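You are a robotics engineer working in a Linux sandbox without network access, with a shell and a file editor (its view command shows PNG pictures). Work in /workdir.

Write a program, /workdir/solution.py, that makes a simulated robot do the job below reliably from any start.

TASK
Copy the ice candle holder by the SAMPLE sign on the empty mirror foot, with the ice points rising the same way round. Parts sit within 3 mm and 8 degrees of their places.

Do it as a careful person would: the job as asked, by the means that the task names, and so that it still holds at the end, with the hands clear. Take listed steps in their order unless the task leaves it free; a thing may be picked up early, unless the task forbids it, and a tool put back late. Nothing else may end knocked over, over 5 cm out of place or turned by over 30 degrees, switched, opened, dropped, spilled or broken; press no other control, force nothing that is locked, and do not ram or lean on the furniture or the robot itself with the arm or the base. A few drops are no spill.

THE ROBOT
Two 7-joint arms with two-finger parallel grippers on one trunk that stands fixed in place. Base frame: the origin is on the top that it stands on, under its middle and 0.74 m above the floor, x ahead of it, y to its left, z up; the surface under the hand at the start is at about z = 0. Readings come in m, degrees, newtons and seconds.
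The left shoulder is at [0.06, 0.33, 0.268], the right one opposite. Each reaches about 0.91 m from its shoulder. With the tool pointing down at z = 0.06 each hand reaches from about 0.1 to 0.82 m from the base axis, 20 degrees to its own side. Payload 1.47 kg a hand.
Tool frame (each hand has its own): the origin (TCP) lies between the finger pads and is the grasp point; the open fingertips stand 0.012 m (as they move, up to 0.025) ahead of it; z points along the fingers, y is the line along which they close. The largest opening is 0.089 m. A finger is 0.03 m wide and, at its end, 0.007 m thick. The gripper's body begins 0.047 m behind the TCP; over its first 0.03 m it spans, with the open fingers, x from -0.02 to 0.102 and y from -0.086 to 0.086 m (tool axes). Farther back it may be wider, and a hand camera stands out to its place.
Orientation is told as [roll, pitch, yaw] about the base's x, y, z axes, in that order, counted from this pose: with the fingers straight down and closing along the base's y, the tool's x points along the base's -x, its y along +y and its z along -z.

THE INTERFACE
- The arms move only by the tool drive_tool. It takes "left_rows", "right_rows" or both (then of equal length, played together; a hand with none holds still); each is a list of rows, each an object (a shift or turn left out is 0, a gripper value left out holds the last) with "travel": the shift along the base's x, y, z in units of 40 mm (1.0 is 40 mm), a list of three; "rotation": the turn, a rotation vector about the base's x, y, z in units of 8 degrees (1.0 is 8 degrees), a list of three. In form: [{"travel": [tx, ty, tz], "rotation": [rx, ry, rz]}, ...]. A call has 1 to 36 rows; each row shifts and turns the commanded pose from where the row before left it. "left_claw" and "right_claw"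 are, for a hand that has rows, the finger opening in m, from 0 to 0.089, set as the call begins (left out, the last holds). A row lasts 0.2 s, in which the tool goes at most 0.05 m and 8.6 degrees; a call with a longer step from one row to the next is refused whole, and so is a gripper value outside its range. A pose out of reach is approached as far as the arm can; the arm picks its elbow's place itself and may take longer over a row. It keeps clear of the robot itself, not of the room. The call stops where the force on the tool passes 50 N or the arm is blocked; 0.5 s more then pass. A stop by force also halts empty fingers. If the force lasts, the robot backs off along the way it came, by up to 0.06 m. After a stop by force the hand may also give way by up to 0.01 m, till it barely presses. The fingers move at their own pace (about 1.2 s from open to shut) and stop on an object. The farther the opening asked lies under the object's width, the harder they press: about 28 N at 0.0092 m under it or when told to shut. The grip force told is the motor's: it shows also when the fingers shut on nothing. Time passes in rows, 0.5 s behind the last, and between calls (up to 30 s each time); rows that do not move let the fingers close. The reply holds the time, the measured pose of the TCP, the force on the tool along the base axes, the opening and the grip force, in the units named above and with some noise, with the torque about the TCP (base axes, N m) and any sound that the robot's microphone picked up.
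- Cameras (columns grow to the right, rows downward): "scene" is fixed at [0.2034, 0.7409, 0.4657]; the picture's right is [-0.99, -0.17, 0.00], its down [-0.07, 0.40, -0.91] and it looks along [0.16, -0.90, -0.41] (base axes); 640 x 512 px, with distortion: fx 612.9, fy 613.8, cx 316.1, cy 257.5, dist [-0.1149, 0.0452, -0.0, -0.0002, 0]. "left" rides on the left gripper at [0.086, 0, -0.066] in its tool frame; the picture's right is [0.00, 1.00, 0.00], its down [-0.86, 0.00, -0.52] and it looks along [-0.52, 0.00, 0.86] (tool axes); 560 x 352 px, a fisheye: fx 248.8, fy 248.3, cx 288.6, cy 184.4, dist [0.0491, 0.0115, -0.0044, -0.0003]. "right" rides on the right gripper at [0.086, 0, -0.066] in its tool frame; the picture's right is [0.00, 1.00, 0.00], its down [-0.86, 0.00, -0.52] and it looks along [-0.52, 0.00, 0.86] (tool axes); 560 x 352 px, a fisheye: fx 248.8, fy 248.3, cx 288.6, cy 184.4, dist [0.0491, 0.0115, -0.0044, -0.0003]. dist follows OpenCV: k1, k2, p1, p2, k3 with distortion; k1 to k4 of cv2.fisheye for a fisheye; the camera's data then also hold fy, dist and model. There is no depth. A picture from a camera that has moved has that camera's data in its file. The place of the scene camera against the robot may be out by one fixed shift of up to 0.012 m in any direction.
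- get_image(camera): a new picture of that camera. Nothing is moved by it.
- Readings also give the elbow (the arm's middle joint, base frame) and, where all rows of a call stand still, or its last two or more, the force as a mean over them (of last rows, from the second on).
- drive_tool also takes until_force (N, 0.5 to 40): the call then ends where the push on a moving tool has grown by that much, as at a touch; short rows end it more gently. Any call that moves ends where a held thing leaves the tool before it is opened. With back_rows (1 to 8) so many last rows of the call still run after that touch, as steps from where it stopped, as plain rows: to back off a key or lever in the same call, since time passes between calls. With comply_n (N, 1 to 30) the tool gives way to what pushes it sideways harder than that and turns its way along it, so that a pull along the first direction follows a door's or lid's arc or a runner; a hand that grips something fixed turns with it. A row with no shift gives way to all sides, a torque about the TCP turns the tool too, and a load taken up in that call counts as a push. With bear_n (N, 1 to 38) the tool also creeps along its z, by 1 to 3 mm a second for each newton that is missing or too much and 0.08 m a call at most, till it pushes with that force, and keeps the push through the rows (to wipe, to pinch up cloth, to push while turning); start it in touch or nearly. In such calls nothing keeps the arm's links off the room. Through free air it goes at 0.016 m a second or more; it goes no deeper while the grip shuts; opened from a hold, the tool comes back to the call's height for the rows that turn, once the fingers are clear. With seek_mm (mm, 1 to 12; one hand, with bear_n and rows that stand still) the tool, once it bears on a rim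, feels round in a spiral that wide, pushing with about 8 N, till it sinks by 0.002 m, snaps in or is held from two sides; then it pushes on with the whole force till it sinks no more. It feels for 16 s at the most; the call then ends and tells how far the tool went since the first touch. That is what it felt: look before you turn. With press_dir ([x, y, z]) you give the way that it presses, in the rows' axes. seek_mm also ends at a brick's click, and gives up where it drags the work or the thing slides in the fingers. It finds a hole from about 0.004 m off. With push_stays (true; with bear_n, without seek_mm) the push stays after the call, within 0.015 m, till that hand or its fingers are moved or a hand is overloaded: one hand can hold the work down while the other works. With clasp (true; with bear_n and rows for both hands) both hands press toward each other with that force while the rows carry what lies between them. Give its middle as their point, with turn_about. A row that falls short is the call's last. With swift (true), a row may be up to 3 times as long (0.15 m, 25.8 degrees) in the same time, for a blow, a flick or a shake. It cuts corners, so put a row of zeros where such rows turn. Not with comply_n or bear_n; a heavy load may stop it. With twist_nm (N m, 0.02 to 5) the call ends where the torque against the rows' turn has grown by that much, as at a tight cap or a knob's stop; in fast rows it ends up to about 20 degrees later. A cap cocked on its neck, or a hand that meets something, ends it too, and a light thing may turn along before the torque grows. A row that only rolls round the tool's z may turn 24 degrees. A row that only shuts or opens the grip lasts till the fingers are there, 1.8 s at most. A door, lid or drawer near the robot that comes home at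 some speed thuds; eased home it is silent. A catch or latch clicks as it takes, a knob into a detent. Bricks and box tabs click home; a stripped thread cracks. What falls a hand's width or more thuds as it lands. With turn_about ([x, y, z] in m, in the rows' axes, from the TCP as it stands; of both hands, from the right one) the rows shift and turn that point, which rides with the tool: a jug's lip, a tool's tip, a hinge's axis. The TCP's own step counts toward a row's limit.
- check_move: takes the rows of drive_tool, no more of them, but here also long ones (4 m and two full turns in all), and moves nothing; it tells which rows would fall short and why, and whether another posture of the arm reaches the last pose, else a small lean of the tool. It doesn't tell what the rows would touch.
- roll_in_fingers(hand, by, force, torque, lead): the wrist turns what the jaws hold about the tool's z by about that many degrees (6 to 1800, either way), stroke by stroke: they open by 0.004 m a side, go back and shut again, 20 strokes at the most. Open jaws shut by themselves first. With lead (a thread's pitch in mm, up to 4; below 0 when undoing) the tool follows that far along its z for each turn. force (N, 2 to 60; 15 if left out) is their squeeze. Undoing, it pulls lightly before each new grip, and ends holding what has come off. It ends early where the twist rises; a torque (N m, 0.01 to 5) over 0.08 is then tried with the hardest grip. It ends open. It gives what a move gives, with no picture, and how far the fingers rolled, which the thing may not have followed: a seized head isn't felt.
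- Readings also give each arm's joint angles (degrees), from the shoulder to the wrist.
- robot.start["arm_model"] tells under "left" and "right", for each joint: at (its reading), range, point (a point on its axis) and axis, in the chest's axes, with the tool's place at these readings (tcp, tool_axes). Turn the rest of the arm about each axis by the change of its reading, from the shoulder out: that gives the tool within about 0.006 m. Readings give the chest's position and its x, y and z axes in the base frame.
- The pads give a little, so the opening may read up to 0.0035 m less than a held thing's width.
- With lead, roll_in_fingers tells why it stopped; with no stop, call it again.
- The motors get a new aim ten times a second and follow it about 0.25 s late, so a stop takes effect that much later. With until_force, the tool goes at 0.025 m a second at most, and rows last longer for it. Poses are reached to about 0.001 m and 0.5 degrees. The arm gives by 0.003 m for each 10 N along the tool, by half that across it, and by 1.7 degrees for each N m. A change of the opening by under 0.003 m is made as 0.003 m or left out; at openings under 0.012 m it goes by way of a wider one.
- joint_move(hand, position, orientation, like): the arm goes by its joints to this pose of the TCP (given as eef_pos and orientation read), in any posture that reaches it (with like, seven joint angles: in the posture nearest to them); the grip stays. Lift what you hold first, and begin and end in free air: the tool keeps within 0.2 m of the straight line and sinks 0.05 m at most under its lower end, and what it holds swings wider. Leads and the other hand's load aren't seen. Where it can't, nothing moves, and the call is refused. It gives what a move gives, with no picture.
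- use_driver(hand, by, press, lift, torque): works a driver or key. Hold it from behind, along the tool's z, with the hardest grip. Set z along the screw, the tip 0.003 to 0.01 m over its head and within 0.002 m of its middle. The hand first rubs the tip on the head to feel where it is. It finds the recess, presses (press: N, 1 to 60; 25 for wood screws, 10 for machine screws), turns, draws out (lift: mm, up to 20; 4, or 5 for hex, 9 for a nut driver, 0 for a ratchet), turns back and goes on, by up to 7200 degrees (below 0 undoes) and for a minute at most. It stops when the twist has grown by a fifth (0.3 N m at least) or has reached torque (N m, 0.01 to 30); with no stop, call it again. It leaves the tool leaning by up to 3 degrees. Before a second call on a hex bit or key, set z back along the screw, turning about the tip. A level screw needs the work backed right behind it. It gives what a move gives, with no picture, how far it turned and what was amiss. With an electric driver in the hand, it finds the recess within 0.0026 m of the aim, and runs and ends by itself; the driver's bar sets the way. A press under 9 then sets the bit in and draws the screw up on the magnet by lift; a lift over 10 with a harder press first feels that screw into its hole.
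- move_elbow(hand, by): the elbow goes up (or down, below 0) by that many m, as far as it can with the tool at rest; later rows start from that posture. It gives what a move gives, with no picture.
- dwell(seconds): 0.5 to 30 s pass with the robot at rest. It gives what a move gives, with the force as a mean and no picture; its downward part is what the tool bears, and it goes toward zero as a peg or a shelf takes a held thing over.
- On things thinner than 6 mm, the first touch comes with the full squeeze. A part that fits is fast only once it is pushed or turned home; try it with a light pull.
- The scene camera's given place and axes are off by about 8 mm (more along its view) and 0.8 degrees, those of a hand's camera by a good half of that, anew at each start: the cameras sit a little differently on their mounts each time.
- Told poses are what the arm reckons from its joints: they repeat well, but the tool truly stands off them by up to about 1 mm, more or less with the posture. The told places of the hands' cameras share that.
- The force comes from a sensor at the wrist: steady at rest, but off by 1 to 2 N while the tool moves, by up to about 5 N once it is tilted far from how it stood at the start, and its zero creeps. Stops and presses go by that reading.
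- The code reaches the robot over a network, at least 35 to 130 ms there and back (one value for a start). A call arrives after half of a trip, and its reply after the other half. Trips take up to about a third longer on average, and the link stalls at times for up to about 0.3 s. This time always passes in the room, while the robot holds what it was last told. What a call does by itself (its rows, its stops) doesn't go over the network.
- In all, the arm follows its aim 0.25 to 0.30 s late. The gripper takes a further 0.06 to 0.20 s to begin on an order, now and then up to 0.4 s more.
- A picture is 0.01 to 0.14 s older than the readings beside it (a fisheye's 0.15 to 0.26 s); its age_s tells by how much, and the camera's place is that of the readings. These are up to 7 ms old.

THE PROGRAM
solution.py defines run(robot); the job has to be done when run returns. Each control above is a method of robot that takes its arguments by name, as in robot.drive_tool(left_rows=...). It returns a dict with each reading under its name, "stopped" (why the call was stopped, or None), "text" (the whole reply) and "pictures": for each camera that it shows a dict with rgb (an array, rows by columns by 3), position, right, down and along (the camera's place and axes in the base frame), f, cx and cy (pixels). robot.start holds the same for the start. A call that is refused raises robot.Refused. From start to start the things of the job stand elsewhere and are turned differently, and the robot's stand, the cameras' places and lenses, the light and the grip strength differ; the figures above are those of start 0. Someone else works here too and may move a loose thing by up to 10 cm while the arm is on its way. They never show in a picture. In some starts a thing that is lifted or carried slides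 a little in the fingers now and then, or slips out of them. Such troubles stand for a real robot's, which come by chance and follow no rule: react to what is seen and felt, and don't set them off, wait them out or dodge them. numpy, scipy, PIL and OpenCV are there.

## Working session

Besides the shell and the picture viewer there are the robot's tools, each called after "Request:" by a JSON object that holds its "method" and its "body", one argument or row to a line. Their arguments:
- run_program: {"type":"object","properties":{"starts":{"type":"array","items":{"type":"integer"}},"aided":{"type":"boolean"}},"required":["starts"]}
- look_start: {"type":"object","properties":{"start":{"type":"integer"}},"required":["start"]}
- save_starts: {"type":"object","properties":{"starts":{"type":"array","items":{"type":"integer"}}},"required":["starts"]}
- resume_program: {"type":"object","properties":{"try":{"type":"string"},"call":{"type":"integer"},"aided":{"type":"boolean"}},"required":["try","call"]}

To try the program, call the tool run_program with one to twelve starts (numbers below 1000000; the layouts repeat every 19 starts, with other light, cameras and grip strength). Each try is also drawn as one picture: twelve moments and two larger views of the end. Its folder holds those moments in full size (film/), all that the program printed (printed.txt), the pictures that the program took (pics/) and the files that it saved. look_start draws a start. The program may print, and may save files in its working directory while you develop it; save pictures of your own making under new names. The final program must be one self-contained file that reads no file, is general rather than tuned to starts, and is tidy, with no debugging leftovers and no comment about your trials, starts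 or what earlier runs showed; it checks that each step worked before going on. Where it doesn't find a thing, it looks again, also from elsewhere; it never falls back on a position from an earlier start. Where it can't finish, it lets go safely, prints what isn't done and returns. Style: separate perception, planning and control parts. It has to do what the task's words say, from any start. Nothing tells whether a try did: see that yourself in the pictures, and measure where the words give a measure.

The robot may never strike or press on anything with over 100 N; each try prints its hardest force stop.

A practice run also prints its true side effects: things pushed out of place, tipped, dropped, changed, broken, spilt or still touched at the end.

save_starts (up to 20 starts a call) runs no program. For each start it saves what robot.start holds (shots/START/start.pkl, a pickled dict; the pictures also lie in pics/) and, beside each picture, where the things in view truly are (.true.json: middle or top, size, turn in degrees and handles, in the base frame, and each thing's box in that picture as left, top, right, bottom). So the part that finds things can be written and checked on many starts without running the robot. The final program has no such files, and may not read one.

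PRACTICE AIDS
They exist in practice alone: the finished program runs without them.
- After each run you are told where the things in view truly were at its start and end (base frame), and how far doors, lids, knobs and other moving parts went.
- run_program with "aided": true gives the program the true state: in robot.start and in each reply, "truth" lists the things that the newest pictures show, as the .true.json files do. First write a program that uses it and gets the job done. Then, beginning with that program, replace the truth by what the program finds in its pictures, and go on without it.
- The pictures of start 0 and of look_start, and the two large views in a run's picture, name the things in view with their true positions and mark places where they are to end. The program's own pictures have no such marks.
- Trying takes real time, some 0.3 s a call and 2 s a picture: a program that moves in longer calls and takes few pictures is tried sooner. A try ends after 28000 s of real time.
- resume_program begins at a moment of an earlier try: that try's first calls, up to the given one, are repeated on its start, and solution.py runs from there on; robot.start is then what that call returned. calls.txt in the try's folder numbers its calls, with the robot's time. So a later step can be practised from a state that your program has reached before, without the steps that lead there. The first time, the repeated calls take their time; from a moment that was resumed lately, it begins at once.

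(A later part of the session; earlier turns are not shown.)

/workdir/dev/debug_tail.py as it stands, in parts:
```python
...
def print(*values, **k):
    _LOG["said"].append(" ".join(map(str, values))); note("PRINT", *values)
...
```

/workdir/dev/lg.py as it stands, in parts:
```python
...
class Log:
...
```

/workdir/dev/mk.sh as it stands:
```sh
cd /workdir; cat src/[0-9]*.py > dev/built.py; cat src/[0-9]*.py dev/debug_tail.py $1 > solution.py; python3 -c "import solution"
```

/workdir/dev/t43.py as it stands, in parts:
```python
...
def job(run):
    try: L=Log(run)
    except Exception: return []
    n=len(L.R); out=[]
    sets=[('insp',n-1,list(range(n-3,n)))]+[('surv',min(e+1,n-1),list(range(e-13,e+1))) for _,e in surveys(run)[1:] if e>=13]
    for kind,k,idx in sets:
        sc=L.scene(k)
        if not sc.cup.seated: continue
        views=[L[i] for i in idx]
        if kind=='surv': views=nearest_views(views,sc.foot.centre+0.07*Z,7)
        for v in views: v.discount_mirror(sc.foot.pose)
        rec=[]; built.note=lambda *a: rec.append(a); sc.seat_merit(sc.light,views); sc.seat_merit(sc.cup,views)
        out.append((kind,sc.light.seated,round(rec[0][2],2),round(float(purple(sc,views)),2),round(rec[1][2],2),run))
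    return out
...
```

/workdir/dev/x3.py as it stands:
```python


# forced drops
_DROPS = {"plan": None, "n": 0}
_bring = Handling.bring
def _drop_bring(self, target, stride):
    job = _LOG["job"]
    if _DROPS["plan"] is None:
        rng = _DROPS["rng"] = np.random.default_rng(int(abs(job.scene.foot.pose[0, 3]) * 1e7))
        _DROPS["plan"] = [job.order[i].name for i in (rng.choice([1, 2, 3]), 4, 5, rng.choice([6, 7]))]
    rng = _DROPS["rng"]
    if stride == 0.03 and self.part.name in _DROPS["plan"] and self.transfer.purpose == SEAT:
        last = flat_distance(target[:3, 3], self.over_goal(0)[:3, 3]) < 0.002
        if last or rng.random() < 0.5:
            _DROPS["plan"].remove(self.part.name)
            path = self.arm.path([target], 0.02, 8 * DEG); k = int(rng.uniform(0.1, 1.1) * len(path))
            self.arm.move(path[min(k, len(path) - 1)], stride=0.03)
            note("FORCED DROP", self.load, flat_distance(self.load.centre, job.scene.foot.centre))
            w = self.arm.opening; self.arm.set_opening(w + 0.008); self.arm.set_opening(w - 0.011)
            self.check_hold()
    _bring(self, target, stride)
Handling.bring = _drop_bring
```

```bash
cd /workdir/dev && export OMP_NUM_THREADS=1 && sed -i 's/round(rec\[0\]\[2\],2),round(float(purple(sc,views)),2),round(rec\[1\]\[2\],2)/round(rec[0][2],2)*(len(rec)>1),round(float(purple(sc,views)),2),round(rec[-1][2],2)/' t43.py && timeout 560 python3 t43.py; sh mk.sh dev/x4.py; tail -8 ../solution.py
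```

```text
insp True 31
  merit [0.87, 1.01, 1.02, 1.02, 1.03, 1.04, 1.04, 1.04, 1.05, 1.05, 1.05, 1.06, 1.06, 1.07, 1.08, 1.09, 1.09, 1.1, 1.1, 1.1, 1.1, 1.11, 1.11, 1.11, 1.12, 1.14, 1.15, 1.16, 1.16, 1.17, 1.19]
  purple [0.52, 0.53, 0.54, 0.56, 0.56, 0.56, 0.56, 0.57, 0.57, 0.57, 0.58, 0.58, 0.58, 0.58, 0.58, 0.59, 0.59, 0.59, 0.59, 0.59, 0.59, 0.59, 0.59, 0.6, 0.6, 0.6, 0.61, 0.61, 0.61, 0.61, 0.62]
  cup [0.5, 0.52, 0.53, 0.53, 0.54, 0.54, 0.54, 0.54, 0.55, 0.55, 0.56, 0.56, 0.56, 0.56, 0.57, 0.57, 0.57, 0.58, 0.58, 0.59, 0.59, 0.6, 0.6, 0.6, 0.6, 0.62, 0.63, 0.65, 0.66, 0.66, 0.69]
insp False 0
  merit []
  purple []
  cup []
surv True 6
  merit [1.07, 1.09, 1.11, 1.14, 1.18, 1.2]
  purple [0.58, 0.59, 0.59, 0.6, 0.61, 0.61]
  cup [0.54, 0.59, 0.61, 0.63, 0.63, 0.65]
surv False 7
  merit [0.0, 0.0, 0.0, 0.0, 0.0, 0.0, 0.0]
  purple [0.0, 0.0, 0.0, 0.0, 0.0, 0.0, 0.0]
  cup [0.77, 0.82, 0.83, 0.85, 0.86, 0.9, 0.99]


# stop once the first loose part that was not upright is seated
_next = Job.next_part
def _short_next(self):
    if "odd" not in _LOG: _LOG["odd"] = [p for p in self.order if p.pose is None or not is_upright(p)]
    return None if all(p.seated for p in _LOG["odd"]) or self.surveys > 6 else _next(self)
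Job.next_part = _short_next
```

Request:
{"method": "resume_program", "body": {
  "try": "013_start42",
  "call": 192,
  "aided": true
}}

```text
start 42: the program ran to its end; ended at 737 s after 192 calls; force stops 0; side effects: none; picture: runs/020_start42/film.png
truly, at the start (base frame, m): empty mirror foot middle [0.363, 0.013, 0.02], turned -89.0 degrees; stemmed candle cup middle [0.406, -0.254, 0.039], turned 162.0 degrees; purple tea light middle [0.496, -0.242, 0.028], turned 53.0 degrees; clear ice point middle [0.304, 0.136, 0.029], turned -13.0 degrees; teal ice point middle [0.277, 0.314, 0.035], turned -116.0 degrees; clear ice point middle [0.224, -0.157, 0.041], turned 3.0 degrees; teal ice point middle [0.221, 0.114, 0.047], turned -19.0 degrees; clear ice point middle [0.301, -0.233, 0.057], turned -89.0 degrees; teal ice point middle [0.299, -0.113, 0.063], turned -89.0 degrees; finished ice candle holder middle [0.451, 0.179, 0.064], turned -89.0 degrees; sample sign middle [0.336, 0.207, 0.022], turned -89.0 degrees; goblet stand middle [0.415, -0.122, 0.018], turned -89.0 degrees; left ice rack middle [0.261, 0.177, 0.016], turned -89.0 degrees; right ice rack middle [0.3, -0.173, 0.016], turned -89.0 degrees; blue project board middle [0.373, 0.013, 0.004], turned -89.0 degrees
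truly, at the end (base frame, m): empty mirror foot middle [0.363, 0.013, 0.02], turned -89.0 degrees; stemmed candle cup middle [0.363, 0.013, 0.05], turned -43.0 degrees; purple tea light middle [0.496, -0.242, 0.028], turned 53.0 degrees; clear ice point middle [0.321, 0.037, 0.04], turned -29.0 degrees; teal ice point middle [0.362, 0.061, 0.046], turned -89.0 degrees; clear ice point middle [0.404, 0.037, 0.052], turned 31.0 degrees; teal ice point middle [0.404, -0.011, 0.058], turned -30.0 degrees; clear ice point middle [0.301, -0.233, 0.057], turned -89.0 degrees; teal ice point middle [0.299, -0.113, 0.063], turned -89.0 degrees; red tape gun middle [0.162, 0.699, 0.029], turned 10.0 degrees; sample sign middle [0.336, 0.207, 0.022], turned -89.0 degrees; finished ice candle holder middle [0.451, 0.179, 0.064], turned -89.0 degrees
real 751 s, 65 pictures Setback: the mirror foot is no longer where it was. | Setback: the candle cup is no longer where it was. | Not done. Not in place: 90 mm clear ice point, 102 mm teal ice point, tea light.
```

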